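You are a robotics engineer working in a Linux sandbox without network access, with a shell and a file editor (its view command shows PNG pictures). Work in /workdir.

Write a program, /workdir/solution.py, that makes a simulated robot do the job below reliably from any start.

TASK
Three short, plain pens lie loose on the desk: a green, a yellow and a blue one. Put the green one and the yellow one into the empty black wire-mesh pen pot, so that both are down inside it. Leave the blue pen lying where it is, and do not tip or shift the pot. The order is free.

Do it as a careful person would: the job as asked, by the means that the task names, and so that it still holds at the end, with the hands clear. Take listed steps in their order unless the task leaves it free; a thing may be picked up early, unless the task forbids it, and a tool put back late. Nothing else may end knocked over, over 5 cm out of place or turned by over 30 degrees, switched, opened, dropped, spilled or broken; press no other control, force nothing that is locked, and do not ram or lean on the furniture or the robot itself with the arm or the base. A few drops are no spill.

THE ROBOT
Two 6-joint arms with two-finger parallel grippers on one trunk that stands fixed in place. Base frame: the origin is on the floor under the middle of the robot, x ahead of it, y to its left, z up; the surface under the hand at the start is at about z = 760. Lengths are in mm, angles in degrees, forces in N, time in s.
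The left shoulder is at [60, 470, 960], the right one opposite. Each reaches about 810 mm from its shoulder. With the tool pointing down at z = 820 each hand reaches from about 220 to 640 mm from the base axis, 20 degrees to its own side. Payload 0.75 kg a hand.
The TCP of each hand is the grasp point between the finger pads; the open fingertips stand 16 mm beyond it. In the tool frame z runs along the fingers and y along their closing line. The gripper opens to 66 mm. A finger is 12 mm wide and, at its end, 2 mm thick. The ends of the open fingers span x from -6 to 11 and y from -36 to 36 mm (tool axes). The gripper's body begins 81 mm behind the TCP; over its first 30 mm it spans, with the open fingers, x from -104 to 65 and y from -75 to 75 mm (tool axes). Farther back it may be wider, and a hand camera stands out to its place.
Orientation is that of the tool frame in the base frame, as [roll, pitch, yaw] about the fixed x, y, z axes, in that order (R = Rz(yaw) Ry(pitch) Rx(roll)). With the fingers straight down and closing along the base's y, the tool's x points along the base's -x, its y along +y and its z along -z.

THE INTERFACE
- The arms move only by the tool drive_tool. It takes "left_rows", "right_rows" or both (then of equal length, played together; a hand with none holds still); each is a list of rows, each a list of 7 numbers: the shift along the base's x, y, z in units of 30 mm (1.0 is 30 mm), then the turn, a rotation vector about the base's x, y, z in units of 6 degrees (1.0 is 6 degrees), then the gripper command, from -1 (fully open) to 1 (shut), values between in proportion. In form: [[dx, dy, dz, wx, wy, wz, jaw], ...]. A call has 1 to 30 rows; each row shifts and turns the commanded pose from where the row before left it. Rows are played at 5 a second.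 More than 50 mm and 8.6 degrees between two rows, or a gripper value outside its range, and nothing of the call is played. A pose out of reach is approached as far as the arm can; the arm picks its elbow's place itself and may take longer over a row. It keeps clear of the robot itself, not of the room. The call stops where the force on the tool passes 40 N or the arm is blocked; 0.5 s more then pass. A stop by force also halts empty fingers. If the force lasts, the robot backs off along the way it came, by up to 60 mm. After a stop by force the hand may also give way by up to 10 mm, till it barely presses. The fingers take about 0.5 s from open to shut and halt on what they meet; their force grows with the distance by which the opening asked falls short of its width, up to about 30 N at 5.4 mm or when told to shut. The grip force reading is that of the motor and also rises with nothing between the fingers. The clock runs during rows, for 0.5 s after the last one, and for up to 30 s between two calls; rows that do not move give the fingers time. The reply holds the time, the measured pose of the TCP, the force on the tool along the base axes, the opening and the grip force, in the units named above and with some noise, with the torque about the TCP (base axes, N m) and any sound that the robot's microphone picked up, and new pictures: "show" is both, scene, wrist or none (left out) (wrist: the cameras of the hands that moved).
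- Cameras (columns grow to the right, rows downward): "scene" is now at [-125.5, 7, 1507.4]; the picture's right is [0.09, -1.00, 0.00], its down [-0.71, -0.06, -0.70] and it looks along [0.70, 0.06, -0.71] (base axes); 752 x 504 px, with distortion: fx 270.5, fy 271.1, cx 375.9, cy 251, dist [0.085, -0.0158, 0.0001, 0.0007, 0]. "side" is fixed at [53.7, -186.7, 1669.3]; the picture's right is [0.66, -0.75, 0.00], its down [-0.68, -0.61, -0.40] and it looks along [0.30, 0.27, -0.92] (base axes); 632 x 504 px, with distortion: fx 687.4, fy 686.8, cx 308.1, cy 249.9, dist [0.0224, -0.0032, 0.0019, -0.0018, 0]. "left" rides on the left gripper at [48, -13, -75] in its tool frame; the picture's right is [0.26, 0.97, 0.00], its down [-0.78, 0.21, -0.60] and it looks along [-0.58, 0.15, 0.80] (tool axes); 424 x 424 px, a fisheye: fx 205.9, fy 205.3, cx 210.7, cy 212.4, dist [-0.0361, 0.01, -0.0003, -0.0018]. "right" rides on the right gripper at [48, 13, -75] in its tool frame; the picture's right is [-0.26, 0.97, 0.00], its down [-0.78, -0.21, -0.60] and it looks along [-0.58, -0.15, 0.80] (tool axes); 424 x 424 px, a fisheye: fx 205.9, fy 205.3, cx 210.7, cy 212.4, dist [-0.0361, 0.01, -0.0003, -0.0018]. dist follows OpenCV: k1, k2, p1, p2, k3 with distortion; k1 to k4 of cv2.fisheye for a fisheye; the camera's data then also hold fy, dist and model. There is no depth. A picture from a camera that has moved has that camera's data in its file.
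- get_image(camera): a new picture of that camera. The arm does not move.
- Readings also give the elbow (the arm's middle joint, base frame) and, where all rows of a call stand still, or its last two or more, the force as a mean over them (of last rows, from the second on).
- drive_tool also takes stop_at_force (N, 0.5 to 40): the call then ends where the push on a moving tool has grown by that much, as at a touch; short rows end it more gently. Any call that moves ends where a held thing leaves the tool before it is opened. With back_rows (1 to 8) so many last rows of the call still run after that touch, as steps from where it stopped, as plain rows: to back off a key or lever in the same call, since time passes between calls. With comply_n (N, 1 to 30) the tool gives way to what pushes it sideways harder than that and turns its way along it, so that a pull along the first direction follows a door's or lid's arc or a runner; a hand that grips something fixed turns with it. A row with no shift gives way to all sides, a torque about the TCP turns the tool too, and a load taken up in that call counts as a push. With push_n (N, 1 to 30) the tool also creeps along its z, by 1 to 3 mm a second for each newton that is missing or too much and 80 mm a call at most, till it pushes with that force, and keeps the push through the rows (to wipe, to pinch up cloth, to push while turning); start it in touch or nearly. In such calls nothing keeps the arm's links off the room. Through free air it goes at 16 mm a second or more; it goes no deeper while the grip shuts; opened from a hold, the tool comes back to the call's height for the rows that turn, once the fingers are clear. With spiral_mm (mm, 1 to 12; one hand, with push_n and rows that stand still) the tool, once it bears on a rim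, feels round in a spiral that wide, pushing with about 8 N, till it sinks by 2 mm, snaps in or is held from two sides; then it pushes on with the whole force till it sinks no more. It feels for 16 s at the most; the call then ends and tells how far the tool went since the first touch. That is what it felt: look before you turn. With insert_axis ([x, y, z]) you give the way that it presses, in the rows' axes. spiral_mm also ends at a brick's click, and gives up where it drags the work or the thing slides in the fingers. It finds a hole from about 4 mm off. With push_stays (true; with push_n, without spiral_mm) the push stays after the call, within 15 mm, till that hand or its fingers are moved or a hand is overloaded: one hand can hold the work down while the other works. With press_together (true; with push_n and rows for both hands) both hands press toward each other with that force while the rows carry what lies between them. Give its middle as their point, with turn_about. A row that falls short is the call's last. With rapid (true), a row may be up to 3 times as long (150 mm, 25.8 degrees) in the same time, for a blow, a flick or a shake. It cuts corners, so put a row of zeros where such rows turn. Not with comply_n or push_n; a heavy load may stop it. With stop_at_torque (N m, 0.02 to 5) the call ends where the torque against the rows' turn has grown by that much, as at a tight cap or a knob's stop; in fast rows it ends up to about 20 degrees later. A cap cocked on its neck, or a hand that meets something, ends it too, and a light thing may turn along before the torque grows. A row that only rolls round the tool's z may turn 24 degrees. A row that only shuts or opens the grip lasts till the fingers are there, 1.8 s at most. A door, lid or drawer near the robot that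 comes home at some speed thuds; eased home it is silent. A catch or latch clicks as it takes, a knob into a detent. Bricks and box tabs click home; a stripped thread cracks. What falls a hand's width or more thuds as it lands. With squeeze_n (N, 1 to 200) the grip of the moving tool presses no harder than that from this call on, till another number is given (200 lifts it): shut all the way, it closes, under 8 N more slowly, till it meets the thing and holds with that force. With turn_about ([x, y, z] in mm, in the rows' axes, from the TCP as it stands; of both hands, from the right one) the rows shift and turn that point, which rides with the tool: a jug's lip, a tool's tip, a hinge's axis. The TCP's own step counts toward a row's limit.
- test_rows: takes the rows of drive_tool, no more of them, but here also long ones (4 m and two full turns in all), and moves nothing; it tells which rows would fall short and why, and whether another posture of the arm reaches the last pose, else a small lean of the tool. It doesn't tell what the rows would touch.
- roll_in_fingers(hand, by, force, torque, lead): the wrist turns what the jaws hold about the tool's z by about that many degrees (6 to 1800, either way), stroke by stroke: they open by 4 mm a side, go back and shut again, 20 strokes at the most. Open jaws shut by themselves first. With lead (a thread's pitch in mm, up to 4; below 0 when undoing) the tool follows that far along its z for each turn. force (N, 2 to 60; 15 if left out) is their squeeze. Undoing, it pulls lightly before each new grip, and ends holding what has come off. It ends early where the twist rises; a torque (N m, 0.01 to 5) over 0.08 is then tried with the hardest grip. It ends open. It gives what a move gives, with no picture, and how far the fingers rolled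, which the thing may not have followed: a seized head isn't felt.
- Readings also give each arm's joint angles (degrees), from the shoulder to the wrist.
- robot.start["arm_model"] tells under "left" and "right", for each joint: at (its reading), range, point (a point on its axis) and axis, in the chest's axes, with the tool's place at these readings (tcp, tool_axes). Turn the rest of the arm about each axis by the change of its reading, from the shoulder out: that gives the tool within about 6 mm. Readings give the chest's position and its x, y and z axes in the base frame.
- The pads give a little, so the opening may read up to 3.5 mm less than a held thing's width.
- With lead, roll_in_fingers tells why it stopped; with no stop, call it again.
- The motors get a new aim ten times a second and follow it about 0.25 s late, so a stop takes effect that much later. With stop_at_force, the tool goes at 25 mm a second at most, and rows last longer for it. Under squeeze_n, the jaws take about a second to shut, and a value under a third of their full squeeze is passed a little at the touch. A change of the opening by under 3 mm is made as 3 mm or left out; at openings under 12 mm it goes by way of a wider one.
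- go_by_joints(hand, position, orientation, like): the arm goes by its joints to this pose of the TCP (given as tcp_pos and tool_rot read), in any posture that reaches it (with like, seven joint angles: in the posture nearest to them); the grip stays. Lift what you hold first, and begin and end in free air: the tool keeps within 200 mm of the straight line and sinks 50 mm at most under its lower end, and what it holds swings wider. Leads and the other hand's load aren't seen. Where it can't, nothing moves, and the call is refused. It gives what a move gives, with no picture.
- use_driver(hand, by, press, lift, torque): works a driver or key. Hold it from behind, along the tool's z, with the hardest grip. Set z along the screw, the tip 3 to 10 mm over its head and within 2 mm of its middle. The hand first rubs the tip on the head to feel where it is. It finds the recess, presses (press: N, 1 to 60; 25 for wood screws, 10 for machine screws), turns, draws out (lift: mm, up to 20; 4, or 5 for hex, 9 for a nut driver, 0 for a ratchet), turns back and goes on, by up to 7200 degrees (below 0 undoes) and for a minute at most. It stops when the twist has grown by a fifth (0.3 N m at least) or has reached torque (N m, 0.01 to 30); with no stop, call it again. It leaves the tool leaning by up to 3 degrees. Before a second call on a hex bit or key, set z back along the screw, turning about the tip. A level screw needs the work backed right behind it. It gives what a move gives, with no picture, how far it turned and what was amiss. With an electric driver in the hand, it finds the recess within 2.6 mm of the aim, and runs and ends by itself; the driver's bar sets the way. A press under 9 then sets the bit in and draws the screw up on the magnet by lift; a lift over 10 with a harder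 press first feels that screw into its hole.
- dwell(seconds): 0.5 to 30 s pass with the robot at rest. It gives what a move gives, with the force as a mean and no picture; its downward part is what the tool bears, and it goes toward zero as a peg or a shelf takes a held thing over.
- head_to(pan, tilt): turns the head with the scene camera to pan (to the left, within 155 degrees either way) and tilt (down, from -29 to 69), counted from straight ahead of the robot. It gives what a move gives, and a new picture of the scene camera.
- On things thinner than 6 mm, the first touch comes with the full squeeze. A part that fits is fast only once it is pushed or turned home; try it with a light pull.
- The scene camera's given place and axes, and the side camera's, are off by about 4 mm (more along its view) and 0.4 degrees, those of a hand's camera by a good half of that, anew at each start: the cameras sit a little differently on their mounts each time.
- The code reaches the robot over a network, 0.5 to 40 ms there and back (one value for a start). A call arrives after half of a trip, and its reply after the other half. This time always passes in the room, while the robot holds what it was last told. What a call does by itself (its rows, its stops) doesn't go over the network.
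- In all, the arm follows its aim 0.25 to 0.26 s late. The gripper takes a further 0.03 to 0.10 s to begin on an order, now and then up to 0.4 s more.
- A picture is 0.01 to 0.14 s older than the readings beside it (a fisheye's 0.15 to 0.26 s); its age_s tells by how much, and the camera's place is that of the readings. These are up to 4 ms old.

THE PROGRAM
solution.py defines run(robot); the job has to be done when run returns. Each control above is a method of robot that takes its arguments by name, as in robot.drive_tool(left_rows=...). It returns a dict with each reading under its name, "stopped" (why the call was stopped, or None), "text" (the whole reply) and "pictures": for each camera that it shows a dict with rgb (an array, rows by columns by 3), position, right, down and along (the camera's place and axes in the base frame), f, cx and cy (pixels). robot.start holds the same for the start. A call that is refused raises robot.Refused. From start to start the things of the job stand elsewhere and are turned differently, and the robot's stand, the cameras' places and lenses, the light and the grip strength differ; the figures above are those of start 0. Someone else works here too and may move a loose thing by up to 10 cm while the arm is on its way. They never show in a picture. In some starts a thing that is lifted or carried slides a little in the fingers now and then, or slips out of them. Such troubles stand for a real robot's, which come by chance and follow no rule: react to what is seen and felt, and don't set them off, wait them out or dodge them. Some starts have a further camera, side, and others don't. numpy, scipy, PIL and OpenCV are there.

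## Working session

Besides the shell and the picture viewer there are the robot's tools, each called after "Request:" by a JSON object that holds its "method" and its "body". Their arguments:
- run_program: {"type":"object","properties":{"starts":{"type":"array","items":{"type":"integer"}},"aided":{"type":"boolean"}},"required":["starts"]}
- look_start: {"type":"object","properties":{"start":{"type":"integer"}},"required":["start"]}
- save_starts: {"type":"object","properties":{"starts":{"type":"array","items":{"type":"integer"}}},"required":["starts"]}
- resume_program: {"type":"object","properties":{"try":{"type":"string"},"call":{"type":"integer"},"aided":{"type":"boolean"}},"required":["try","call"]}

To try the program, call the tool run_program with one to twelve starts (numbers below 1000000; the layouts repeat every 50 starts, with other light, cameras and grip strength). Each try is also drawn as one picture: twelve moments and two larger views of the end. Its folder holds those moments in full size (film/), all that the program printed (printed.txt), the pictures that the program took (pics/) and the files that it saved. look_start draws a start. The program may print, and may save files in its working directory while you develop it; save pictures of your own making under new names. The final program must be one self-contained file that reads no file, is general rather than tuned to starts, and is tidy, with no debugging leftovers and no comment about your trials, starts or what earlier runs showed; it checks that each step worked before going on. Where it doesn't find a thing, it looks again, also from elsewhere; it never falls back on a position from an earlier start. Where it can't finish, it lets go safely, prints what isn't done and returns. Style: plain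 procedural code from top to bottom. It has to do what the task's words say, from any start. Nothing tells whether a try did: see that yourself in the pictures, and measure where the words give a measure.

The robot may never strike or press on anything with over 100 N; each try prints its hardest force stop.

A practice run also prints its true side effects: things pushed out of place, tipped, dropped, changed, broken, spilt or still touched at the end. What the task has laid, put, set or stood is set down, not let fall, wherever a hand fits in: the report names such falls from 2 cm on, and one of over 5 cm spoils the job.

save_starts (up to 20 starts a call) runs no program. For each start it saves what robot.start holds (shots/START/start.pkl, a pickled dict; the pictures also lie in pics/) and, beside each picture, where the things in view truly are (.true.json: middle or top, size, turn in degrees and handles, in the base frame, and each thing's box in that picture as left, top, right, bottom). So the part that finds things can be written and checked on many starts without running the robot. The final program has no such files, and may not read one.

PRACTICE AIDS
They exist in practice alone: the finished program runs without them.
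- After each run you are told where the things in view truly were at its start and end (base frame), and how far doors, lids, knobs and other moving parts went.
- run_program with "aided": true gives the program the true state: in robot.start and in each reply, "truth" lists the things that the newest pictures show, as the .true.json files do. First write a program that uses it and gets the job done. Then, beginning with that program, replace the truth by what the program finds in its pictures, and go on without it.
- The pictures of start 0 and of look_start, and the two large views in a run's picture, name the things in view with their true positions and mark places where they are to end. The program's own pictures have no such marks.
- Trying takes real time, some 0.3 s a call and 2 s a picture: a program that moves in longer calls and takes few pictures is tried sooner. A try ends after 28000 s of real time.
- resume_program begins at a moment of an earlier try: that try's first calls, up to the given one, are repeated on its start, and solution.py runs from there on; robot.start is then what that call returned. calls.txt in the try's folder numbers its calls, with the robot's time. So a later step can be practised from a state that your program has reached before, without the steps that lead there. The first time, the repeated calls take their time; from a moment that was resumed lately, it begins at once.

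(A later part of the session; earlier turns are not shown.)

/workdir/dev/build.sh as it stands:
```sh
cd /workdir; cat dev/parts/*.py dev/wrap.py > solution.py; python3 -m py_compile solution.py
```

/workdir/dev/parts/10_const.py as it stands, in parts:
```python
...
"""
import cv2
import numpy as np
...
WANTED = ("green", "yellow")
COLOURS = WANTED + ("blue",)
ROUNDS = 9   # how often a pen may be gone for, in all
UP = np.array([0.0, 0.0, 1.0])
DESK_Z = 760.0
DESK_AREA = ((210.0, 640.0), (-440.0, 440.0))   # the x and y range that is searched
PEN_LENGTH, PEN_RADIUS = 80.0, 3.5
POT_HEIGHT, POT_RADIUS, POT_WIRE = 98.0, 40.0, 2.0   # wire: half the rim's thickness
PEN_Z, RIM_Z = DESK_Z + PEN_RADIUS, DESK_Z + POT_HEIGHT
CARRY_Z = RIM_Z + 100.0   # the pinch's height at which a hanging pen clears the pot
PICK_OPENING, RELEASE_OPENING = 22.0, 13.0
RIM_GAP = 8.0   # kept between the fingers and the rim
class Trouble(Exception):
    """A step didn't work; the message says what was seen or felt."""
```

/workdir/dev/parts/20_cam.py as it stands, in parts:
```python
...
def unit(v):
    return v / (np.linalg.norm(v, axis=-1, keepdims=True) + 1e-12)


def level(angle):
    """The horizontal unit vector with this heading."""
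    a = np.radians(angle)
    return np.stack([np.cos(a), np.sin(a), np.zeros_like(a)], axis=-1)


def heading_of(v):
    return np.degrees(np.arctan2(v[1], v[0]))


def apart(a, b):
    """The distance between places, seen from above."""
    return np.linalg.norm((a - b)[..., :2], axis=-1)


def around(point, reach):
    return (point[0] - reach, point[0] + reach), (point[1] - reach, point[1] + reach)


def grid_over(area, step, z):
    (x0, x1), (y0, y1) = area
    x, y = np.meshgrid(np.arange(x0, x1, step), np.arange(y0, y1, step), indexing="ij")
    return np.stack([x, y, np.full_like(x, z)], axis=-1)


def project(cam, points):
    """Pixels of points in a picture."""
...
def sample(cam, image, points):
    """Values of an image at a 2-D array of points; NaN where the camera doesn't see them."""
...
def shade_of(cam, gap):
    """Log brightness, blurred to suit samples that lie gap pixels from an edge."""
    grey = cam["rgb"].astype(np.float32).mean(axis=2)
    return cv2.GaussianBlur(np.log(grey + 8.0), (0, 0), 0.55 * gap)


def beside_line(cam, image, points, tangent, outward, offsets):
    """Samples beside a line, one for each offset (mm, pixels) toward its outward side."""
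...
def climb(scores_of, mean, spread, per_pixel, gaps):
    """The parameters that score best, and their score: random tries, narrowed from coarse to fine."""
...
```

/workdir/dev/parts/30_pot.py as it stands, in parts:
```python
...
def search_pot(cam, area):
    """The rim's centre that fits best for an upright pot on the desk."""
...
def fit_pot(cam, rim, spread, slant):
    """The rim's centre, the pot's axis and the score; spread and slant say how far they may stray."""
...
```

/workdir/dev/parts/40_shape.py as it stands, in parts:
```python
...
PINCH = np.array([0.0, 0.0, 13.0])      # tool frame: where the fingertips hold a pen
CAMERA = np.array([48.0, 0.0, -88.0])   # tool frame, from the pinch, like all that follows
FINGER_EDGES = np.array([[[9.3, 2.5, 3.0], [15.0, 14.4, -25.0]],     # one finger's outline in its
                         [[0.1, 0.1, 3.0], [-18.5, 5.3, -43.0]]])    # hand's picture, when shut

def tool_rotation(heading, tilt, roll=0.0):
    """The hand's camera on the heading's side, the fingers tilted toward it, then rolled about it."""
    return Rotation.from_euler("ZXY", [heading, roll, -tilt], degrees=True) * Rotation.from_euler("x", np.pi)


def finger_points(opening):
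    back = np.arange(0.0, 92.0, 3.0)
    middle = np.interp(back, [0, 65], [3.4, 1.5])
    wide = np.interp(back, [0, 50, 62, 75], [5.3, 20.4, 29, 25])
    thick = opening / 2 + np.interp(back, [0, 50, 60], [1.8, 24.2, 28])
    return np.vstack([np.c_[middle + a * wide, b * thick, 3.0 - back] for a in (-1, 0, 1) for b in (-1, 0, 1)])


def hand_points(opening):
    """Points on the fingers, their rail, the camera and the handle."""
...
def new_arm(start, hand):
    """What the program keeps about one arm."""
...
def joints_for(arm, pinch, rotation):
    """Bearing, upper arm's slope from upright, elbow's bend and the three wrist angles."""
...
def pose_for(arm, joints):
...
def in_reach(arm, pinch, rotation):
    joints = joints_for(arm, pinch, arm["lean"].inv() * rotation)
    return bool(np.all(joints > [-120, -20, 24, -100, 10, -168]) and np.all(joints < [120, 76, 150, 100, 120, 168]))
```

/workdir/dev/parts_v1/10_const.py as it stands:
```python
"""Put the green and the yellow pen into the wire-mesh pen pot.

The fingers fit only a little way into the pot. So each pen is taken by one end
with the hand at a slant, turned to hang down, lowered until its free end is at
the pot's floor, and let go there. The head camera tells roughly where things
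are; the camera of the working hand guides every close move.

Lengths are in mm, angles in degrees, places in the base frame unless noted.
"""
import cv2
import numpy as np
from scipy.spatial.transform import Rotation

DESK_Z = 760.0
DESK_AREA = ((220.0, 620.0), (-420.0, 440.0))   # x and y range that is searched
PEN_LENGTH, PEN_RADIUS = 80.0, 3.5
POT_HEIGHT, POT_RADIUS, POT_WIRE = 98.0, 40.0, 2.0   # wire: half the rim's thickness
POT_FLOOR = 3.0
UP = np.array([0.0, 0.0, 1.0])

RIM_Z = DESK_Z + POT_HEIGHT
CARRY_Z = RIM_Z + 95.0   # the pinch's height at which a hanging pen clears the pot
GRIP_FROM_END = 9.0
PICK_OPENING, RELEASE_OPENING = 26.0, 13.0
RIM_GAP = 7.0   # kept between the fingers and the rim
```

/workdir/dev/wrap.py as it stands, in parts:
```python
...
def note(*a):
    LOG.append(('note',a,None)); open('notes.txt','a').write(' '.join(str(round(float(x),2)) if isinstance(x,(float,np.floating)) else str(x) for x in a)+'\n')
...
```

```bash
cd /workdir && python3 - <<'EOF'
s=open('dev/parts/40_shape.py').read()
a=s.index('FINGER_EDGES'); b=s.index('\n\n\ndef tool_rotation')
s=s[:a]+'''FINGER_OUTLINE = np.array([[15.0, 14.4, -25.0], [9.3, 2.5, 3.0], [9.3, 0.1, 3.0],
                           [0.1, 0.1, 3.0], [-4.3, 1.3, -8.0]])   # a shut fingertip, as its camera sees it'''+s[b:]
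open('dev/parts/40_shape.py','w').write(s)
EOF
cat > dev/parts/25_pen.py <<'EOF'


# ---------------------------------------------------------------- seeing a pen

def tint_of(cam, colour):
    """How strongly each pixel has this pen's colour, whatever the light: about 0 to 1."""
    rgb = cv2.GaussianBlur(cam["rgb"].astype(np.float32), (0, 0), 0.6)
    bright = rgb.mean(axis=2)
    plain = (bright > 25) & (bright < 200) & (np.ptp(rgb, axis=2) < 0.6 * bright)
    if plain.any():
        rgb /= np.median(rgb[plain] / bright[plain][:, None], axis=0)
    r, g, b = rgb[..., 0], rgb[..., 1], rgb[..., 2]
    excess = {"green": g - np.maximum(r, 0.7 * b + 0.3 * r),
              "yellow": np.minimum(r, g) - b - 0.5 * np.maximum(g - r, 0.0),
              "blue": b - np.maximum(r, g)}[colour]
    return np.maximum(excess, 0.0) / (rgb.max(axis=2) + 25.0)


def search_pen(cam, tint, area):
    """The middle, heading and score of the best pen-shaped streak of colour on the desk."""
    step, margin = 2.0, 60.0
    (x0, x1), (y0, y1) = area
    grid = grid_over(((x0 - margin, x1 + margin), (y0 - margin, y1 + margin)), step, PEN_Z)
    top = np.nan_to_num(sample(cam, tint, grid))
    x, y = np.meshgrid(*[np.arange(-margin, margin + 1, step)] * 2, indexing="ij")
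    inner = (slice(int(margin / step), -int(margin / step)),) * 2
    best = (grid[0, 0], 0.0, -1.0)
    for angle in np.arange(0.0, 180.0, 6.0):
        c, s, _ = level(angle)
        along, across = x * c + y * s, y * c - x * s

        def mean(a0, a1, b0, b1):
            box = ((along >= a0) & (along <= a1) & (across >= b0) & (across <= b1)).astype(np.float32)
            return cv2.filter2D(top, -1, box / box.sum())[inner]

        body = np.minimum(mean(-34, 0, -2.5, 2.5), mean(0, 34, -2.5, 2.5))
        beside = np.maximum(mean(-40, 40, 9, 20), mean(-40, 40, -20, -9))
        beyond = np.maximum(mean(48, 60, -3, 3), mean(-60, -48, -3, 3))
        score = body - 2 * beside - beyond
        if score.max() > best[2]:
            best = (grid[inner].reshape(-1, 3)[score.argmax()], angle, float(score.max()))
    return best


def trace_pen(cam, tint, middle, angle):
    """The blunt and the pointed end of the streak near a rough middle and heading, or None."""
    along, across = np.arange(-70.0, 70.1, 0.5), np.arange(-9.0, 9.1, 0.5)
    for _ in range(3):
        d, n = level(angle), level(angle + 90.0)
        strip = np.nan_to_num(sample(cam, tint, middle + along[:, None, None] * d + across[:, None] * n))
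        core = cv2.blur(strip[:, np.abs(across) <= 4].max(axis=1)[:, None], (1, 3))
        strength = np.median(core[np.abs(along) < 30])
        on = cv2.morphologyEx((core > 0.5 * strength).astype(np.uint8), cv2.MORPH_CLOSE, np.ones((17, 1)))
        runs = cv2.connectedComponents(on)[1][:, 0]
        if strength <= 0 or on.sum() < 40:
            return None
        run = runs == 1 + np.argmax(np.bincount(runs)[1:])
        weight = np.maximum(strip[run] - 0.4 * strength, 0.0) + 1e-6
        width = weight.sum(axis=1)
        slope, offset = np.polyfit(along[run], weight @ across / width, 1, w=np.sqrt(width))
        ends = np.array([middle + a * d + (offset + slope * a) * n for a in along[run][[0, -1]]])
        middle, angle = ends.mean(axis=0), heading_of(ends[1] - ends[0])
    return ends if width[:12].sum() > width[-12:].sum() else ends[::-1]


def lying_pen(cam, colour, area):
    """The ends of this pen if the picture shows it lying in the area, else None."""
    tint = tint_of(cam, colour)
    middle, angle, score = search_pen(cam, tint, area)
    ends = trace_pen(cam, tint, middle, angle) if score > 0.15 else None
    note('   pen', colour, score, None if ends is None else (ends[0], apart(*ends).round(1), heading_of(ends[1] - ends[0]).round(1)))
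    return ends if ends is not None and 0.65 * PEN_LENGTH < apart(*ends) < 1.2 * PEN_LENGTH else None


def pen_in_pot(cam, colour, rim):
    """Whether a picture from above shows this pen's colour over the pot's floor."""
    floor = grid_over(around(rim, POT_RADIUS), 1.0, rim[2] - POT_HEIGHT + PEN_RADIUS)
    tint = np.nan_to_num(sample(cam, tint_of(cam, colour), floor))
    note('   inside', colour, [int(np.sum((tint > t) & (apart(floor, rim) < POT_RADIUS - 8.0))) for t in (0.06, 0.09, 0.12, 0.16, 0.2)])
    return np.sum((tint > 0.12) & (apart(floor, rim) < POT_RADIUS - 8.0)) > 50
EOF
cat > dev/parts/50_move.py <<'EOF'


# ---------------------------------------------------------------- moving

FRICTION = np.array([0.12, 0.8, 0.3, 0.2, 0.15, 0.0])   # how far each joint trails its command


def tool_pose(arm):
    """The pinch and the tool's rotation."""
    reading, hand = arm["reading"], arm["hand"]
    rotation = Rotation.from_euler("xyz", reading[hand + "_tool_rot"], degrees=True)
    return reading[hand + "_tcp_pos"] + rotation.apply(PINCH), arm["lean"] * rotation


def opening_of(arm):
    return arm["reading"][arm["hand"] + "_grip_width"]


def holds_pen(arm):
    return arm["jaw"] == 1.0 and 3.0 < opening_of(arm) < 2 * PEN_RADIUS + 1.5


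def play(robot, arm, rows):
    for first in range(0, len(rows), 30):
        part = [[float(v) for v in row] + [arm["jaw"]] for row in rows[first:first + 30]]
        try:
            arm["reading"] = robot.drive_tool(**{arm["hand"] + "_rows": part})
        except robot.Refused as refusal:
            raise Trouble(f"a move of the {arm['hand']} arm was refused: {refusal}")
        if arm["reading"]["stopped"]:
            arm["lead"] = np.zeros(6)
            raise Trouble(f"the {arm['hand']} arm stopped: {arm['reading']['stopped']}")


def move(robot, arm, pinch, rotation=None, step=25.0):
    """Take the pinch along a straight line, with each joint's command leading by its friction."""
    here, now = tool_pose(arm)
    first = joints_for(arm, here, arm["lean"].inv() * now)
    last = joints_for(arm, pinch, arm["lean"].inv() * (now if rotation is None else rotation))
    turns = [pose_for(arm, first + t * (last - first))[1] for t in np.linspace(0.0, 1.0, 13)]
    sweep = 12 * max(np.degrees((b * a.inv()).magnitude()) for a, b in zip(turns, turns[1:]))
    count = int(max(np.linalg.norm(pinch - here) / step, sweep / 5.0)) + 1
    joints, rows = first, []
    command = pose_for(arm, first + FRICTION * arm["lead"])
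    for t in np.arange(1, count + 1) / count:
        aim = joints_for(arm, here + t * (pinch - here), pose_for(arm, first + t * (last - first))[1])
        arm["lead"] = np.clip(arm["lead"] + (aim - joints) / 0.06, -1.0, 1.0)
        point, turn = pose_for(arm, aim + FRICTION * arm["lead"])
        shift = point - turn.apply(PINCH) - command[0] + command[1].apply(PINCH)
        rows.append([*shift / 30.0, *(turn * command[1].inv()).as_rotvec(degrees=True) / 6.0])
        joints, command = aim, (point, turn)
    play(robot, arm, rows + [np.zeros(6)] * 2)


def settle(robot, arm, pinch, rotation, step=25.0, within=1.5):
    """Move, then correct until the readings are close to the aim."""
    for _ in range(4):
        move(robot, arm, pinch, rotation, step)
        miss = np.linalg.norm(tool_pose(arm)[0] - pinch)
        if miss < within:
            return
    if miss > within + 4.0:
        raise Trouble(f"the {arm['hand']} hand stays {miss:.0f} mm from its place")


def set_jaws(robot, arm, opening):
    arm["jaw"] = 1.0 - opening / 33.0
    play(robot, arm, np.zeros((4, 6)))


def touch_desk(robot, arm):
    """Sink until the fingertips rest on something, then take the pressure off them."""
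    short = []
    while tool_pose(arm)[0][2] > DESK_Z - 15.0 and len(short) < 25:
        before = tool_pose(arm)[0]
        move(robot, arm, before - 3.0 * UP)
        short.append(3.0 - before[2] + tool_pose(arm)[0][2])
        note('   touch', tool_pose(arm)[0], arm['reading'][arm['hand'] + '_wrist_force'])
        if sum(short[-2:]) > (3.0 if before[2] < PEN_Z + 6.0 else 4.5):
            play(robot, arm, [[0.0, 0.0, sum(short[-2:]) / 30.0, 0.0, 0.0, 0.0]])
            note('   eased', tool_pose(arm)[0], arm['reading'][arm['hand'] + '_wrist_force'])
            return
    raise Trouble(f"the {arm['hand']} hand doesn't feel the desk")


def rise(robot, arm):
    """Straight up till the hand and its pen are higher than the pot; slowly at first."""
    for height, step in ((min(tool_pose(arm)[0][2] + 30.0, CARRY_Z), 10.0), (CARRY_Z, 25.0)):
        pinch = tool_pose(arm)[0]
        if pinch[2] < height - 10.0:
            move(robot, arm, np.r_[pinch[:2], height], step=step)


def park(robot, arm):
    """Out of the other hand's way and out of the head camera's view of the pot."""
    place = np.array([330.0, arm["side"] * 330.0, CARRY_Z + 30.0])
    if np.linalg.norm(tool_pose(arm)[0] - place) > 30.0:
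        rise(robot, arm)
        arm["lean"] = Rotation.identity()
        move(robot, arm, place, tool_rotation(arm["side"] * 150.0, 0.0))
EOF
cat > dev/parts/55_look.py <<'EOF'


# ---------------------------------------------------------------- the hand's camera

def turn_view(cam, turn, pivot):
    cam["position"] = pivot + turn.apply(cam["position"] - pivot)
    for axis in ("right", "down", "along"):
        cam[axis] = turn.apply(cam[axis])


def look(robot, arm):
    """A picture of the hand's camera, with its place corrected and the fingers marked."""
    cam = dict(robot.get_image(camera=arm["hand"])["pictures"][arm["hand"]])
    pinch, rotation = tool_pose(arm)
    turn_view(cam, arm["lean"], pinch)
    cam["position"] = cam["position"] + rotation.apply(arm["mount"])
    fingers = finger_points(opening_of(arm) + 3.0)
    outline = project(cam, pinch + rotation.apply(fingers[fingers[:, 2] > -55.0] + 1.5 * UP))
    mask = np.zeros(cam["rgb"].shape[:2], np.uint8)
    cam["fingers"] = cv2.fillConvexPoly(mask, cv2.convexHull(outline.astype(np.int32)), 1) > 0
    return cam


def look_at(robot, arm, spot):
    """A picture of a spot on the desk, from high above and a little aside."""
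    rise(robot, arm)
    heading = heading_of(arm["shoulder"] - spot)
    for tilt in (22.0, 32.0, 42.0, 52.0):
        rotation = tool_rotation(heading, -tilt)
        camera = np.r_[spot[:2], DESK_Z] + 280.0 * (UP + np.tan(np.radians(tilt - 2.0)) * level(heading))
        if in_reach(arm, camera - rotation.apply(CAMERA), rotation):
            move(robot, arm, camera - rotation.apply(CAMERA), rotation)
            break
    return look(robot, arm)


def finger_scores(cam, pinch, rotation, opening, mounts, gap):
    """How well the dark fingertips fit a picture, with the camera shifted by each of mounts."""
    shade, votes = shade_of(cam, gap), []
    for mirror in (1.0, -1.0):
        corners = pinch + rotation.apply((FINGER_OUTLINE + [0.0, opening / 2, 0.0]) * [1.0, mirror, 1.0])
        sights = unit(corners - cam["position"])
        for a, b, outward in zip(corners, corners[1:], sights - sights.mean(axis=0)):
            points = np.linspace(a, b, 10)[1:-1] - rotation.apply(mounts)[:, None]
            outer, inner = beside_line(cam, shade, points, b - a, outward, [(0.0, gap), (0.0, -gap)])
            votes.append(np.tanh((outer - inner) / 0.4))
    return np.nan_to_num(np.hstack(votes)).mean(axis=1)


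def find_mount(robot, arm):
    """Measure where the camera sits on the hand, from the fingertips seen against the wall."""
    move(robot, arm, np.array([420.0, arm["side"] * 450.0, 1150.0]), tool_rotation(-arm["side"] * 150.0, -75.0))
    views = []
    for opening in (66.0, 40.0):
        set_jaws(robot, arm, opening)
        views.append((look(robot, arm), *tool_pose(arm), opening_of(arm)))
    mount, score = climb(lambda tries, gap: np.mean([finger_scores(*view, tries, gap) for view in views], axis=0),
                         np.zeros(3), [3.0] * 3, [0.2, 0.2, 0.4], (8.0, 4.0, 2.0, 1.2))
    note('mount', arm['hand'], mount, score)
    if score > 0.45 and np.linalg.norm(mount) < 14.0:
        arm["mount"] = mount
    set_jaws(robot, arm, PICK_OPENING)


def see_pot(arm, cam, area):
    """The rim's centre, or None. The pot stands upright, so its axis corrects the arm's lean."""
    rim, axis, score = fit_pot(cam, search_pot(cam, area), 5.0, 3.0)
    note('   pot', rim, np.degrees(axis[:2]), score)
    if score < 0.55 or axis[2] < np.cos(np.radians(12.0)) or abs(rim[2] - RIM_Z) > 30.0:
        return None
    turn, pinch = Rotation.align_vectors([UP], [axis])[0], tool_pose(arm)[0]
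    arm["lean"] = turn * arm["lean"]
    turn_view(cam, turn, pinch)
    return pinch + turn.apply(rim - pinch)


def see_tip(arm, cam):
    """Where the held pen's free end is in the tool frame. The pen can swing only between the fingers."""
    grasp = arm["grasp"]
    pinch, rotation = tool_pose(arm)
    slants = np.arange(10.0, 110.0)
    arc = (PEN_LENGTH - grasp["inset"] - 4.0) * level(slants)[:, [1, 2, 0]]
    band = arc[:, None] + np.linspace(-6.0, 6.0, 13)[:, None] * [0.0, 1.0, 0.0]
    tint = sample(cam, tint_of(cam, grasp["colour"]), pinch + rotation.apply(band.reshape(-1, 3)).reshape(band.shape))
    tint = np.nan_to_num(tint).max(axis=1)
    strength = np.median(tint[:15])
    gone = np.convolve(tint < 0.5 * strength, np.ones(4), "valid") == 4
    note('   tip', strength, slants[gone.argmax()])
    if not holds_pen(arm) or strength < 0.08 or not gone.any():
        raise Trouble(f"the {grasp['colour']} pen isn't seen in the fingers")
    return (PEN_LENGTH - grasp["inset"]) * unit(arc[gone.argmax()])
EOF
cat > dev/parts/60_plan.py <<'EOF'


# ---------------------------------------------------------------- planning

PLATFORM_X, PLATFORM_Z = 181.0, 832.0   # the robot keeps its hands out of what is nearer and lower


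def clearance(points, rim, pens):
    """How far each point is from the pot and from these lying pens."""
    gaps = np.hypot(np.maximum(apart(points, rim) - POT_RADIUS, 0.0), np.maximum(points[:, 2] - RIM_Z, 0.0))
    for ends in pens:
        gaps = np.minimum(gaps, np.linalg.norm(points[:, None] - np.linspace(*ends, 17), axis=2).min(axis=1) - PEN_RADIUS)
    return gaps


def grasp_pose(grasp):
    """The pinch and rotation for taking a lying pen near the first of its ends."""
    near, far = grasp["ends"]
    return (near + grasp["inset"] * unit(far - near),
            tool_rotation(heading_of(far - near) + grasp["yaw"], grasp["tilt"], grasp["roll"]))


def plan_grasp(arm, colour, lying, rim):
    """The least awkward grasp that this arm reaches without touching anything else, or None."""
    body, best = hand_points(PICK_OPENING), None
    doubt = 0.05 * np.linalg.norm(body, axis=1)   # the tool's lean is known only roughly
    others = [ends for name, ends in lying.items() if name != colour]
    for ends, inset in ((lying[colour], 9.0), (lying[colour][::-1], 13.0)):
        for tilt, yaw, roll in itertools.product((38.0, 30.0), np.arange(-30.0, 31.0, 10.0), (0.0, -8.0, 8.0, -15.0, 15.0)):
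            cost = 2 * (inset - 9.0) + (38.0 - tilt) + (yaw / 10) ** 2 + (roll / 6) ** 2
            if best and cost >= best["cost"]:
                continue
            grasp = {"colour": colour, "ends": ends, "inset": inset, "tilt": tilt, "yaw": yaw, "roll": roll}
            pinch, rotation = grasp_pose(grasp)
            points = pinch + rotation.apply(body)
            gap = np.min(clearance(points, rim, others) - doubt)
            if yaw:   # the pen swings into line as the fingers shut
                swept = heading_of(ends[1] - ends[0]) + np.linspace(0.0, yaw, 4)[1:, None]
                tips = pinch + np.linspace(25.0, PEN_LENGTH - inset, 5)[:, None] * level(swept)
                gap = min(gap, clearance(tips.reshape(-1, 3), rim, others).min() - PEN_RADIUS)
            cost += max(18.0 - gap, 0.0) ** 2 / 6
            if gap < 3.0 or np.any((points[:, 0] < PLATFORM_X) & (points[:, 2] < PLATFORM_Z)) or (best and cost >= best["cost"]):
                continue
            if all(in_reach(arm, np.r_[pinch[:2], z], rotation) for z in (DESK_Z - 5.0, RIM_Z, CARRY_Z)):
                best = dict(grasp, cost=cost, gap=gap)
    return best


def release_offset(heading, tilt, tip):
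    """Where to let go, from the rim's centre, of a pen whose free end is at tip in the tool frame.

    The hand leans away from the heading and the pen back toward it, and both go
    straight down as deep as the fingers stay clear of the rim. The cost is the
    pen's fall, and more where the pen comes near the wall.
    """
    rotation = tool_rotation(heading, -tilt)
    shifts = np.arange(-24.0, 15.0)[:, None, None] * level(heading)
    body = rotation.apply(hand_points(RELEASE_OPENING)) + shifts
    pen = rotation.apply([tip, tip - PEN_LENGTH * unit(tip)]) + shifts
    pen_gap = POT_RADIUS - 2 * POT_WIRE - PEN_RADIUS - apart(pen, 0.0).max(axis=1)
    room = (RIM_GAP + POT_WIRE) ** 2 - (apart(body, 0.0) - POT_RADIUS + POT_WIRE) ** 2
    height = np.where(room > 0, np.sqrt(np.abs(room)) - POT_WIRE - body[..., 2], -np.inf).max(axis=1)
    fall = height + pen[:, 0, 2] + POT_HEIGHT - 1.0
    cost = np.maximum(fall, 4.0) + np.maximum(RIM_GAP + 2.0 - pen_gap, 0.0) ** 2
    i = cost.argmin()
    return shifts[i, 0] + (height[i] + max(4.0 - fall[i], 0.0)) * UP, cost[i]


def plan_release(arm, rim, tip):
    """The heading and tilt that let the pen fall least, of those this arm reaches, or None."""
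    heading, best = heading_of(arm["shoulder"] - rim), None
    for tilt in np.arange(5.0, 61.0, 5.0):
        offset, cost = release_offset(heading, tilt, tip)
        rotation = tool_rotation(heading, -tilt)
        if cost < (best["cost"] if best else 45.0) and all(
                in_reach(arm, np.r_[(rim + offset)[:2], z], rotation) for z in (rim[2] + offset[2], CARRY_Z)):
            best = {"heading": heading, "tilt": tilt, "cost": cost}
    return best


def choose(arms, colours, lying, rim):
    """The arm and the grasp for the pen that is easiest to take and to put in."""
    options = []
    for colour, arm in itertools.product(colours, arms):
        grasp = plan_grasp(arm, colour, lying, rim)
        if grasp:
            tip = (PEN_LENGTH - grasp["inset"]) * level(85.0 - grasp["tilt"])[[1, 2, 0]]
            release = plan_release(arm, rim, tip)
            if release:
                options.append((grasp["cost"] + release["cost"], arm, grasp))
                note('option', colour, arm['hand'], {k: round(float(v), 1) for k, v in grasp.items() if k not in ('ends', 'colour')}, release['tilt'], release['cost'])
    if not options:
        raise Trouble(f"neither hand gets at the {' or the '.join(colours)} pen")
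    return min(options, key=lambda option: option[0])[1:]
EOF
cat > dev/parts/70_task.py <<'EOF'


# ---------------------------------------------------------------- the job

def survey(robot, arms):
    """Look from one place after another until the pot and both pens are accounted for.

    Gives the rim's centre, the colours seen in the pot and the ends of the lying pens.
    """
    for arm in arms:
        park(robot, arm)
    scene = robot.head_to(pan=0.0, tilt=52.0)["pictures"]["scene"]
    spots = [search_pot(scene, DESK_AREA)] + [search_pen(scene, tint_of(scene, c), DESK_AREA)[0] for c in WANTED]
    note('survey', *spots)
    spots += [np.array([x, y, DESK_Z]) for x in (350.0, 500.0) for y in (0.0, 250.0, -250.0)]
    stops = [(arms[int(spot[1] < 0)], spot) for spot in spots]
    held = {arm["grasp"]["colour"] for arm in arms if arm["grasp"]}
    rim, inside, lying = None, set(), {}
    while stops and (rim is None or set(WANTED) - held - inside - set(lying)):
        arm, spot = stops.pop(0)
        park(robot, other_arm(arms, arm))
        cam = look_at(robot, arm, spot)
        seen = see_pot(arm, cam, DESK_AREA if rim is None else around(rim, 60.0))
        if seen is not None and rim is None:
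            stops[:0] = [(other_arm(arms, arm), seen)] + [(arm, seen)] * int(apart(seen, spot) > 40.0)
        if seen is not None and apart(seen, spot) <= 40.0:
            rim = seen
            inside |= {colour for colour in WANTED if colour not in held and pen_in_pot(cam, colour, rim)}
        for colour in set(COLOURS) - held - inside - set(lying):
            ends = lying_pen(cam, colour, DESK_AREA)
            if ends is not None:
                lying[colour] = ends
    if rim is None:
        raise Trouble("the pot isn't to be seen")
    return rim, inside, {colour: ends for colour, ends in lying.items() if colour not in inside}


def other_arm(arms, arm):
    return arms[1] if arm is arms[0] else arms[0]


def follow_pen(cam, grasp, slack):
    """The grasp with the pen's ends as seen now, if they are still about where they were."""
    ends = lying_pen(cam, grasp["colour"], around(grasp["ends"].mean(axis=0), 50.0))
    for turned in () if ends is None else (ends, ends[::-1]):
        if apart(turned, grasp["ends"]).max() < slack:
            return dict(grasp, ends=turned)
    raise Trouble(f"the {grasp['colour']} pen isn't seen where it was")


def pick(robot, arm, grasp, rim):
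    """Come down on the pen step by step, watching it and the pot, and lift it."""
    colour = grasp["colour"]
    rise(robot, arm)
    set_jaws(robot, arm, PICK_OPENING)
    arm["lean"] = Rotation.identity()
    pinch, rotation = grasp_pose(grasp)
    move(robot, arm, np.r_[(pinch - 50.0 * unit(grasp["ends"][1] - pinch))[:2], CARRY_Z], rotation)
    cam = look(robot, arm)
    seen = see_pot(arm, cam, around(rim, 130.0))
    grasp = follow_pen(cam, grasp, 45.0)
    if seen is not None:
        if apart(seen, rim) > 35.0:
            raise Trouble("the pot isn't where it was")
        rim = seen
    for height, slack in ((140.0, 30.0), (70.0, 25.0), (20.0, 20.0)):
        pinch, rotation = grasp_pose(grasp)
        move(robot, arm, pinch + height * UP, rotation)
        cam = look(robot, arm)
        note('pick', height, tool_pose(arm)[0])
        grasp = follow_pen(cam, grasp, slack)
        seen, _, score = fit_pot(cam, search_pot(cam, around(rim, 130.0)), 4.0, 1.0)
        note('   pot?', seen, score)
        if score > 0.6 and apart(seen, rim) > 35.0:
            raise Trouble("the pot isn't where it was")
    pinch, rotation = grasp_pose(grasp)
    settle(robot, arm, pinch + 13.0 * UP, rotation, within=2.5)
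    touch_desk(robot, arm)
    arm["grasp"] = grasp
    set_jaws(robot, arm, 0.0)
    note('shut', tool_pose(arm)[0], opening_of(arm), arm['reading'][arm['hand'] + '_wrist_force'])
    if not holds_pen(arm):
        set_jaws(robot, arm, PICK_OPENING)
        raise Trouble(f"the fingers have missed the {colour} pen")
    rise(robot, arm)


def put(robot, arm, rim):
    """Lower the held pen into the pot step by step, watching both, and let go at the bottom."""
    cam = look_at(robot, arm, rim)
    tip = see_tip(arm, cam)
    seen = see_pot(arm, cam, around(rim, 130.0))
    if seen is None or apart(seen, rim) > 40.0:
        raise Trouble("the pot isn't seen where it was")
    rim, plan = seen, plan_release(arm, seen, tip)
    if plan is None:
        lay_down(robot, arm, rim)
        raise Trouble(f"the {arm['hand']} hand doesn't reach into the pot")
    note('release', plan)
    rotation = tool_rotation(plan["heading"], -plan["tilt"])
    offset = release_offset(plan["heading"], plan["tilt"], tip)[0]
    for height in (95.0, 55.0, 22.0):
        settle(robot, arm, rim + np.r_[offset[:2], max(height, offset[2] + 10.0)], rotation, 25.0 if height > 90.0 else 12.0, 2.0)
        cam = look(robot, arm)
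        seen, _, score = fit_pot(cam, rim, 3.0, 0.0)
        note('put', height, seen, score)
        if score < 0.45 or np.linalg.norm(seen - rim) > 15.0:
            raise Trouble("the pot isn't seen where it was")
        rim = seen
        if height > 50.0:
            offset, cost = release_offset(plan["heading"], plan["tilt"], see_tip(arm, cam))
            note('   offset', offset, cost)
            if cost > plan["cost"] + 15.0:
                raise Trouble("the pen has slid in the fingers")
    settle(robot, arm, rim + offset, rotation, 6.0)
    note('down', tool_pose(arm)[0] - rim - offset, *fit_pot(look(robot, arm), rim, 2.0, 0.0)[::2])
    set_jaws(robot, arm, RELEASE_OPENING)
    arm["grasp"] = None
    rise(robot, arm)


def lay_down(robot, arm, rim):
    """Put the held pen back on the desk where it came from, or as near as the pot allows."""
    rise(robot, arm)
    pinch, rotation = grasp_pose(arm["grasp"])
    points = np.vstack([pinch + rotation.apply(hand_points(PICK_OPENING)), np.linspace(*arm["grasp"]["ends"], 9)])
    shift = np.zeros(3)
    while clearance(points + shift, rim, []).min() < 8.0:
        shift += 10.0 * level(heading_of(pinch - rim))
    arm["lean"] = Rotation.identity()
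    move(robot, arm, np.r_[(pinch + shift)[:2], CARRY_Z], rotation)
    move(robot, arm, pinch + shift + 20.0 * UP, rotation)
    touch_desk(robot, arm)
    set_jaws(robot, arm, PICK_OPENING)
    arm["grasp"] = None
    rise(robot, arm)


def run(robot):
    arms = [new_arm(robot.start, hand) for hand in ("left", "right")]
    left_over, rim = list(WANTED), None
    try:
        for arm in arms:
            find_mount(robot, arm)
    except Trouble as trouble:
        print(f"Going on with the cameras' places as given: {trouble}.")

    for rounds_left in range(ROUNDS, -1, -1):
        try:
            for arm in arms:
                if not holds_pen(arm):
                    arm["grasp"] = None
            rim, inside, lying = survey(robot, arms)
            left_over = [colour for colour in WANTED if colour not in inside]
            to_fetch = [colour for colour in left_over if colour in lying]
            holder = next((arm for arm in arms if arm["grasp"]), None)
            if not rounds_left or not (to_fetch or holder):
                break
            arm, grasp = (holder, None) if holder else choose(arms, to_fetch, lying, rim)
            park(robot, other_arm(arms, arm))
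            if grasp:
                pick(robot, arm, grasp, rim)
            put(robot, arm, rim)
        except Trouble as trouble:
            note('TROUBLE', trouble)
            print(f"Looking again: {trouble}.")

    for arm in arms:
        try:
            if arm["grasp"] and holds_pen(arm):
                lay_down(robot, arm, rim)
            park(robot, arm)
        except Trouble as trouble:
            print(f"Not tidied up: {trouble}.")
    for colour in left_over:
        print(f"Not done: the {colour} pen isn't seen in the pot.")
    if not left_over:
        print("Done: the green and the yellow pen are in the pot.")
EOF
sed -i 's/^import cv2$/import itertools\n\nimport cv2/' dev/parts/10_const.py && sh dev/build.sh && echo ok
```

```text
ok
```

Request:
{"method": "run_program", "body": {"starts": [0,3,4,5], "aided": true}}

```text
start 0: the program ran to its end; ended at 205 s after 109 calls; force stops 0; side effects: none; picture: runs/017_start0/film.png
truly, at the start (base frame, mm): green mini pen middle [400.0, -120.0, 763.0], turned -70.0 degrees; pen pot middle [356.0, 36.0, 809.0], turned -93.0 degrees; yellow mini pen middle [400.0, 120.0, 763.0], turned -110.0 degrees; blue mini pen middle [400.0, 220.0, 763.0], turned -110.0 degrees; floral pocket mirror middle [541.0, -145.0, 765.0], turned -130.0 degrees; cream note card middle [540.0, 190.0, 761.0], turned -90.0 degrees; paste brush middle [323.0, 400.0, 765.0], turned -90.0 degrees; lemon print bag clip lever middle [577.0, -268.0, 781.0], turned to -0.0 degrees (shut 0.0, open 20.0); lemon print bag clip middle [580.0, -267.0, 775.0], turned -69.0 degrees; order pad middle [585.0, 40.0, 764.0], turned -86.0 degrees; paper flower middle [590.0, 285.0, 760.0], turned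 -80.0 degrees; ink pad lid middle [534.0, 380.0, 775.0], turned to -0.0 degrees (shut 0.0, open 178.0); yellow flower magnet middle [636.0, -226.0, 783.0], turned -90.0 degrees; ink pad middle [534.0, 380.0, 767.0], turned -90.0 degrees; green note card middle [640.0, 190.0, 761.0], turned -90.0 degrees; long marker cap middle [571.0, -368.0, 775.0], turned 83.0 degrees
truly, at the end (base frame, mm): green mini pen middle [350.0, 39.0, 786.0], turned 96.0 degrees; pen pot middle [356.0, 36.0, 809.0], turned -93.0 degrees; yellow mini pen middle [356.0, 37.0, 783.0], turned 31.0 degrees; paste brush middle [323.0, 400.0, 765.0], turned -90.0 degrees; blue mini pen middle [400.0, 220.0, 763.0], turned -110.0 degrees; ink pad lid middle [534.0, 380.0, 775.0], turned to -0.0 degrees (shut 0.0, open 178.0); ink pad middle [534.0, 380.0, 767.0], turned -90.0 degrees; rubber stamp middle [550.0, 490.0, 799.0], turned -90.0 degrees; cream note card middle [540.0, 190.0, 761.0], turned -90.0 degrees; lemon print bag clip lever middle [577.0, -268.0, 781.0], turned to -0.0 degrees (shut 0.0, open 20.0); grey floral bag clip lever middle [570.0, -232.0, 781.0], turned to -0.0 degrees (shut 0.0, open 20.0); lemon print bag clip middle [580.0, -267.0, 775.0], turned -69.0 degrees; paper flower middle [590.0, 285.0, 760.0], turned -80.0 degrees; lilac crystal pen middle [605.0, -352.0, 774.0], turned 85.0 degrees; white pencil middle [625.0, -363.0, 774.0], turned 83.0 degrees; teal highlighter middle [629.0, -320.0, 776.0], turned 82.0 degrees
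truly, parts that move: lemon print bag clip lever turns from 0 (shut) to 20 (open) degrees: -0 at the start, -0 to -0 on the way, -0 at the end; ink pad lid turns from 0 (shut) to 178 (open) degrees: -0 at the start, -0 to -0 on the way, -0 at the end; top left drawer cabinet drawer slides from 0 (shut) to 315 (open) mm: 0 at the start, 0 to 0 on the way, 0 at the end; correction tape supply reel turns from 0 (shut) to 360 (open) degrees: -0 at the start, -0 to -0 on the way, -0 at the end; grey floral bag clip lever turns from 0 (shut) to 20 (open) degrees: -0 at the start, -0 to -0 on the way, -0 at the end
Done: the green and the yellow pen are in the pot.

start 3: the program crashed; ended at 318 s after 153 calls; force stops 0; side effects: none; picture: runs/017_start3/film.png
truly, at the start (base frame, mm): green mini pen middle [400.0, -70.0, 763.0], turned -70.0 degrees; pen pot middle [328.0, 63.0, 809.0], turned -132.0 degrees; yellow mini pen middle [400.0, 170.0, 763.0], turned -110.0 degrees; blue mini pen middle [400.0, 270.0, 763.0], turned -110.0 degrees; cream note card middle [540.0, 240.0, 761.0], turned -90.0 degrees; order pad middle [585.0, 90.0, 764.0], turned -86.0 degrees; paste brush middle [323.0, 450.0, 765.0], turned -90.0 degrees; floral pocket mirror middle [541.0, -95.0, 765.0], turned -130.0 degrees; grey floral bag clip lever middle [570.0, -182.0, 781.0], turned to -0.0 degrees (shut 0.0, open 20.0); grey floral bag clip middle [572.0, -180.0, 775.0], turned -55.0 degrees; paper flower middle [590.0, 335.0, 760.0], turned -80.0 degrees; lemon print bag clip lever middle [577.0, -218.0, 781.0], turned to -0.0 degrees (shut 0.0, open 20.0); green note card middle [640.0, 240.0, 761.0], turned -90.0 degrees; ink pad lid middle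 [534.0, 430.0, 775.0], turned to -0.0 degrees (shut 0.0, open 178.0); lemon print bag clip middle [580.0, -217.0, 775.0], turned -69.0 degrees; ink pad middle [534.0, 430.0, 767.0], turned -90.0 degrees
truly, at the end (base frame, mm): green mini pen middle [329.0, 62.0, 785.0], turned 135.0 degrees; pen pot middle [328.0, 63.0, 809.0], turned -132.0 degrees; yellow mini pen middle [322.0, 59.0, 787.0], turned -16.0 degrees; blue mini pen middle [400.0, 270.0, 763.0], turned -110.0 degrees; paste brush middle [323.0, 450.0, 765.0], turned -90.0 degrees; ink pad lid middle [534.0, 430.0, 775.0], turned to -0.0 degrees (shut 0.0, open 178.0); ink pad middle [534.0, 430.0, 767.0], turned -90.0 degrees; cream note card middle [540.0, 240.0, 761.0], turned -90.0 degrees; long marker cap middle [571.0, -318.0, 775.0], turned 83.0 degrees; paper flower middle [590.0, 335.0, 760.0], turned -80.0 degrees; lemon print bag clip lever middle [577.0, -218.0, 781.0], turned to -0.0 degrees (shut 0.0, open 20.0); lemon print bag clip middle [580.0, -217.0, 775.0], turned -69.0 degrees; grey floral bag clip lever middle [570.0, -182.0, 781.0], turned to -0.0 degrees (shut 0.0, open 20.0); lilac crystal pen middle [605.0, -302.0, 774.0], turned 85.0 degrees; grey floral bag clip middle [572.0, -180.0, 775.0], turned -55.0 degrees; rubber stamp middle [550.0, 540.0, 799.0], turned -90.0 degrees
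truly, parts that move: grey floral bag clip lever turns from 0 (shut) to 20 (open) degrees: -0 at the start, -0 to -0 on the way, -0 at the end; lemon print bag clip lever turns from 0 (shut) to 20 (open) degrees: -0 at the start, -0 to -0 on the way, -0 at the end; ink pad lid turns from 0 (shut) to 178 (open) degrees: -0 at the start, -0 to -0 on the way, -0 at the end
Looking again: the left arm stopped: stopped in row 3 (left hand): the held thing left the tool; the commanded pose is now the measured one.
Looking again: the green pen isn't seen where it was.
Looking again: the green pen isn't seen where it was.
Looking again: the green pen isn't seen where it was.
Done: the green and the yellow pen are in the pot.
Traceback (most recent call last):
  File "solution.py", line 821, in run
    finally: pickle.dump(LOG,open('log.pkl','wb'))
             ~~~~~~~~~~~^^^^^^^^^^^^^^^^^^^^^^^^^^
_pickle.PicklingError: Can't pickle <class '<run_path>.Trouble'>: import of module '<run_path>' failed

start 4: the program crashed; ended at 292 s after 142 calls; force stops 0; side effects: none; picture: runs/017_start4/film.png
truly, at the start (base frame, mm): green mini pen middle [400.0, -120.0, 763.0], turned -70.0 degrees; pen pot middle [453.0, -34.0, 809.0], turned -92.0 degrees; yellow mini pen middle [400.0, 120.0, 763.0], turned -110.0 degrees; blue mini pen middle [400.0, 220.0, 763.0], turned -110.0 degrees; floral pocket mirror middle [541.0, -145.0, 765.0], turned -130.0 degrees; cream note card middle [540.0, 190.0, 761.0], turned -90.0 degrees; order pad middle [585.0, 40.0, 764.0], turned -86.0 degrees; lemon print bag clip lever middle [577.0, -268.0, 781.0], turned to -0.0 degrees (shut 0.0, open 20.0); paste brush middle [323.0, 400.0, 765.0], turned -90.0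 degrees; paper flower middle [590.0, 285.0, 760.0], turned -80.0 degrees; green note card middle [640.0, 190.0, 761.0], turned -90.0 degrees; long marker cap middle [571.0, -368.0, 775.0], turned 83.0 degrees; mint sticky note pad middle [654.0, -217.0, 774.0], turned -85.0 degrees; ink pad lid middle [534.0, 380.0, 775.0], turned to -0.0 degrees (shut 0.0, open 178.0); floral click pen middle [616.0, -306.0, 774.0], turned 85.0 degrees; ink pad middle [534.0, 380.0, 767.0], turned -90.0 degrees
truly, at the end (base frame, mm): green mini pen middle [451.0, -33.0, 784.0], turned 126.0 degrees; pen pot middle [453.0, -34.0, 809.0], turned -92.0 degrees; yellow mini pen middle [444.0, -40.0, 787.0], turned 49.0 degrees; paste brush middle [323.0, 400.0, 765.0], turned -90.0 degrees; blue mini pen middle [400.0, 220.0, 763.0], turned -110.0 degrees; ink pad lid middle [534.0, 380.0, 775.0], turned to -0.0 degrees (shut 0.0, open 178.0); ink pad middle [534.0, 380.0, 767.0], turned -90.0 degrees; lemon print bag clip lever middle [577.0, -268.0, 781.0], turned to -0.0 degrees (shut 0.0, open 20.0); grey floral bag clip lever middle [570.0, -232.0, 781.0], turned to -0.0 degrees (shut 0.0, open 20.0); cream note card middle [540.0, 190.0, 761.0], turned -90.0 degrees; rubber stamp middle [550.0, 490.0, 799.0], turned -90.0 degrees; lilac crystal pen middle [605.0, -352.0, 774.0], turned 85.0 degrees; paper flower middle [590.0, 285.0, 760.0], turned -80.0 degrees; floral pocket mirror middle [541.0, -145.0, 765.0], turned -130.0 degrees; teal highlighter middle [629.0, -320.0, 776.0], turned 82.0 degrees; white pencil middle [625.0, -363.0, 774.0], turned 83.0 degrees
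truly, parts that move: lemon print bag clip lever turns from 0 (shut) to 20 (open) degrees: -0 at the start, -0 to -0 on the way, -0 at the end; ink pad lid turns from 0 (shut) to 178 (open) degrees: -0 at the start, -0 to -0 on the way, -0 at the end; correction tape supply reel turns from 0 (shut) to 360 (open) degrees: -0 at the start, -0 to -0 on the way, -0 at the end; blue pocket notebook cover turns from 0 (shut) to 175 (open) degrees: -0 at the start, -0 to -0 on the way, -0 at the end; grey floral bag clip lever turns from 0 (shut) to 20 (open) degrees: -0 at the start, -0 to -0 on the way, -0 at the end
Looking again: the yellow pen isn't seen where it was.
Looking again: the left arm stopped: stopped in row 6 (left hand): the held thing left the tool; the commanded pose is now the measured one.
Done: the green and the yellow pen are in the pot.
Traceback (most recent call last):
  File "solution.py", line 821, in run
    finally: pickle.dump(LOG,open('log.pkl','wb'))
             ~~~~~~~~~~~^^^^^^^^^^^^^^^^^^^^^^^^^^
_pickle.PicklingError: Can't pickle <class '<run_path>.Trouble'>: import of module '<run_path>' failed

start 5: the program crashed; ended at 390 s after 176 calls; force stops 2, the hardest at 40 N; side effects: none; picture: runs/017_start5/film.png
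truly, at the start (base frame, mm): green mini pen middle [450.0, -70.0, 763.0], turned -70.0 degrees; pen pot middle [399.0, 99.0, 809.0], turned 75.0 degrees; yellow mini pen middle [450.0, 170.0, 763.0], turned -110.0 degrees; blue mini pen middle [450.0, 270.0, 763.0], turned -110.0 degrees; floral pocket mirror middle [591.0, -95.0, 765.0], turned -130.0 degrees; lemon print bag clip lever middle [627.0, -218.0, 781.0], turned to -0.0 degrees (shut 0.0, open 20.0); paste brush middle [373.0, 450.0, 765.0], turned -90.0 degrees; yellow flower magnet middle [686.0, -176.0, 783.0], turned -90.0 degrees; cream note card middle [590.0, 240.0, 761.0], turned -90.0 degrees; floral click pen middle [666.0, -256.0, 774.0], turned 85.0 degrees
truly, at the end (base frame, mm): green mini pen middle [427.0, -84.0, 763.0], turned -63.0 degrees; pen pot middle [399.0, 99.0, 809.0], turned 75.0 degrees; yellow mini pen middle [450.0, 170.0, 763.0], turned -110.0 degrees; paste brush middle [373.0, 450.0, 765.0], turned -90.0 degrees; blue mini pen middle [450.0, 270.0, 763.0], turned -110.0 degrees; ink pad lid middle [584.0, 430.0, 775.0], turned to -0.0 degrees (shut 0.0, open 178.0); ink pad middle [584.0, 430.0, 767.0], turned -90.0 degrees; cream note card middle [590.0, 240.0, 761.0], turned -90.0 degrees; paper flower middle [640.0, 335.0, 760.0], turned -80.0 degrees; lemon print bag clip lever middle [627.0, -218.0, 781.0], turned to -0.0 degrees (shut 0.0, open 20.0); rubber stamp middle [600.0, 540.0, 799.0], turned -90.0 degrees; lilac crystal pen middle [655.0, -302.0, 774.0], turned 85.0 degrees; white pencil middle [675.0, -313.0, 774.0], turned 83.0 degrees; teal highlighter middle [679.0, -270.0, 776.0], turned 82.0 degrees; floral click pen middle [666.0, -256.0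, 774.0], turned 85.0 degrees; black twin marker middle [686.0, -326.0, 775.0], turned 83.0 degrees
truly, parts that move: lemon print bag clip lever turns from 0 (shut) to 20 (open) degrees: -0 at the start, -0 to -0 on the way, -0 at the end; ink pad lid turns from 0 (shut) to 178 (open) degrees: -0 at the start, -0 to -0 on the way, -0 at the end; correction tape supply reel turns from 0 (shut) to 360 (open) degrees: -0 at the start, -0 to -0 on the way, -0 at the end; correction tape takeup reel turns from 0 (shut) to 360 (open) degrees: -0 at the start, -0 to -0 on the way, -0 at the end; grey floral bag clip lever turns from 0 (shut) to 20 (open) degrees: -0 at the start, -0 to -0 on the way, -0 at the end
Looking again: the green pen isn't seen where it was.
Looking again: the green pen isn't seen where it was.
Looking again: the green pen isn't seen where it was.
Looking again: the pot isn't where it was.
Looking again: the left arm stopped: stopped in row 6 (left hand): the force on the tool passed its limit at 40 N (the readings are from after the stop); the commanded pose is now the measured one.
Looking again: the left arm stopped: stopped in row 2 (left hand): the force on the tool passed its limit at 40 N (the readings are from after the stop); the commanded pose is now the measured one.
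Looking again: the left hand stays 15 mm from its place.
Looking again: the right arm stopped: stopped in row 5 (right hand): the held thing left the tool; the commanded pose is now the measured one.
Looking again: the right arm stopped: stopped in row 6 (right hand): the held thing left the tool; the commanded pose is now the measured one.
Not done: the green pen isn't seen in the pot.
Not done: the yellow pen isn't seen in the pot.
Traceback (most recent call last):
  File "solution.py", line 821, in run
    finally: pickle.dump(LOG,open('log.pkl','wb'))
             ~~~~~~~~~~~^^^^^^^^^^^^^^^^^^^^^^^^^^
_pickle.PicklingError: Can't pickle <class '<run_path>.Trouble'>: import of module '<run_path>' failed
```

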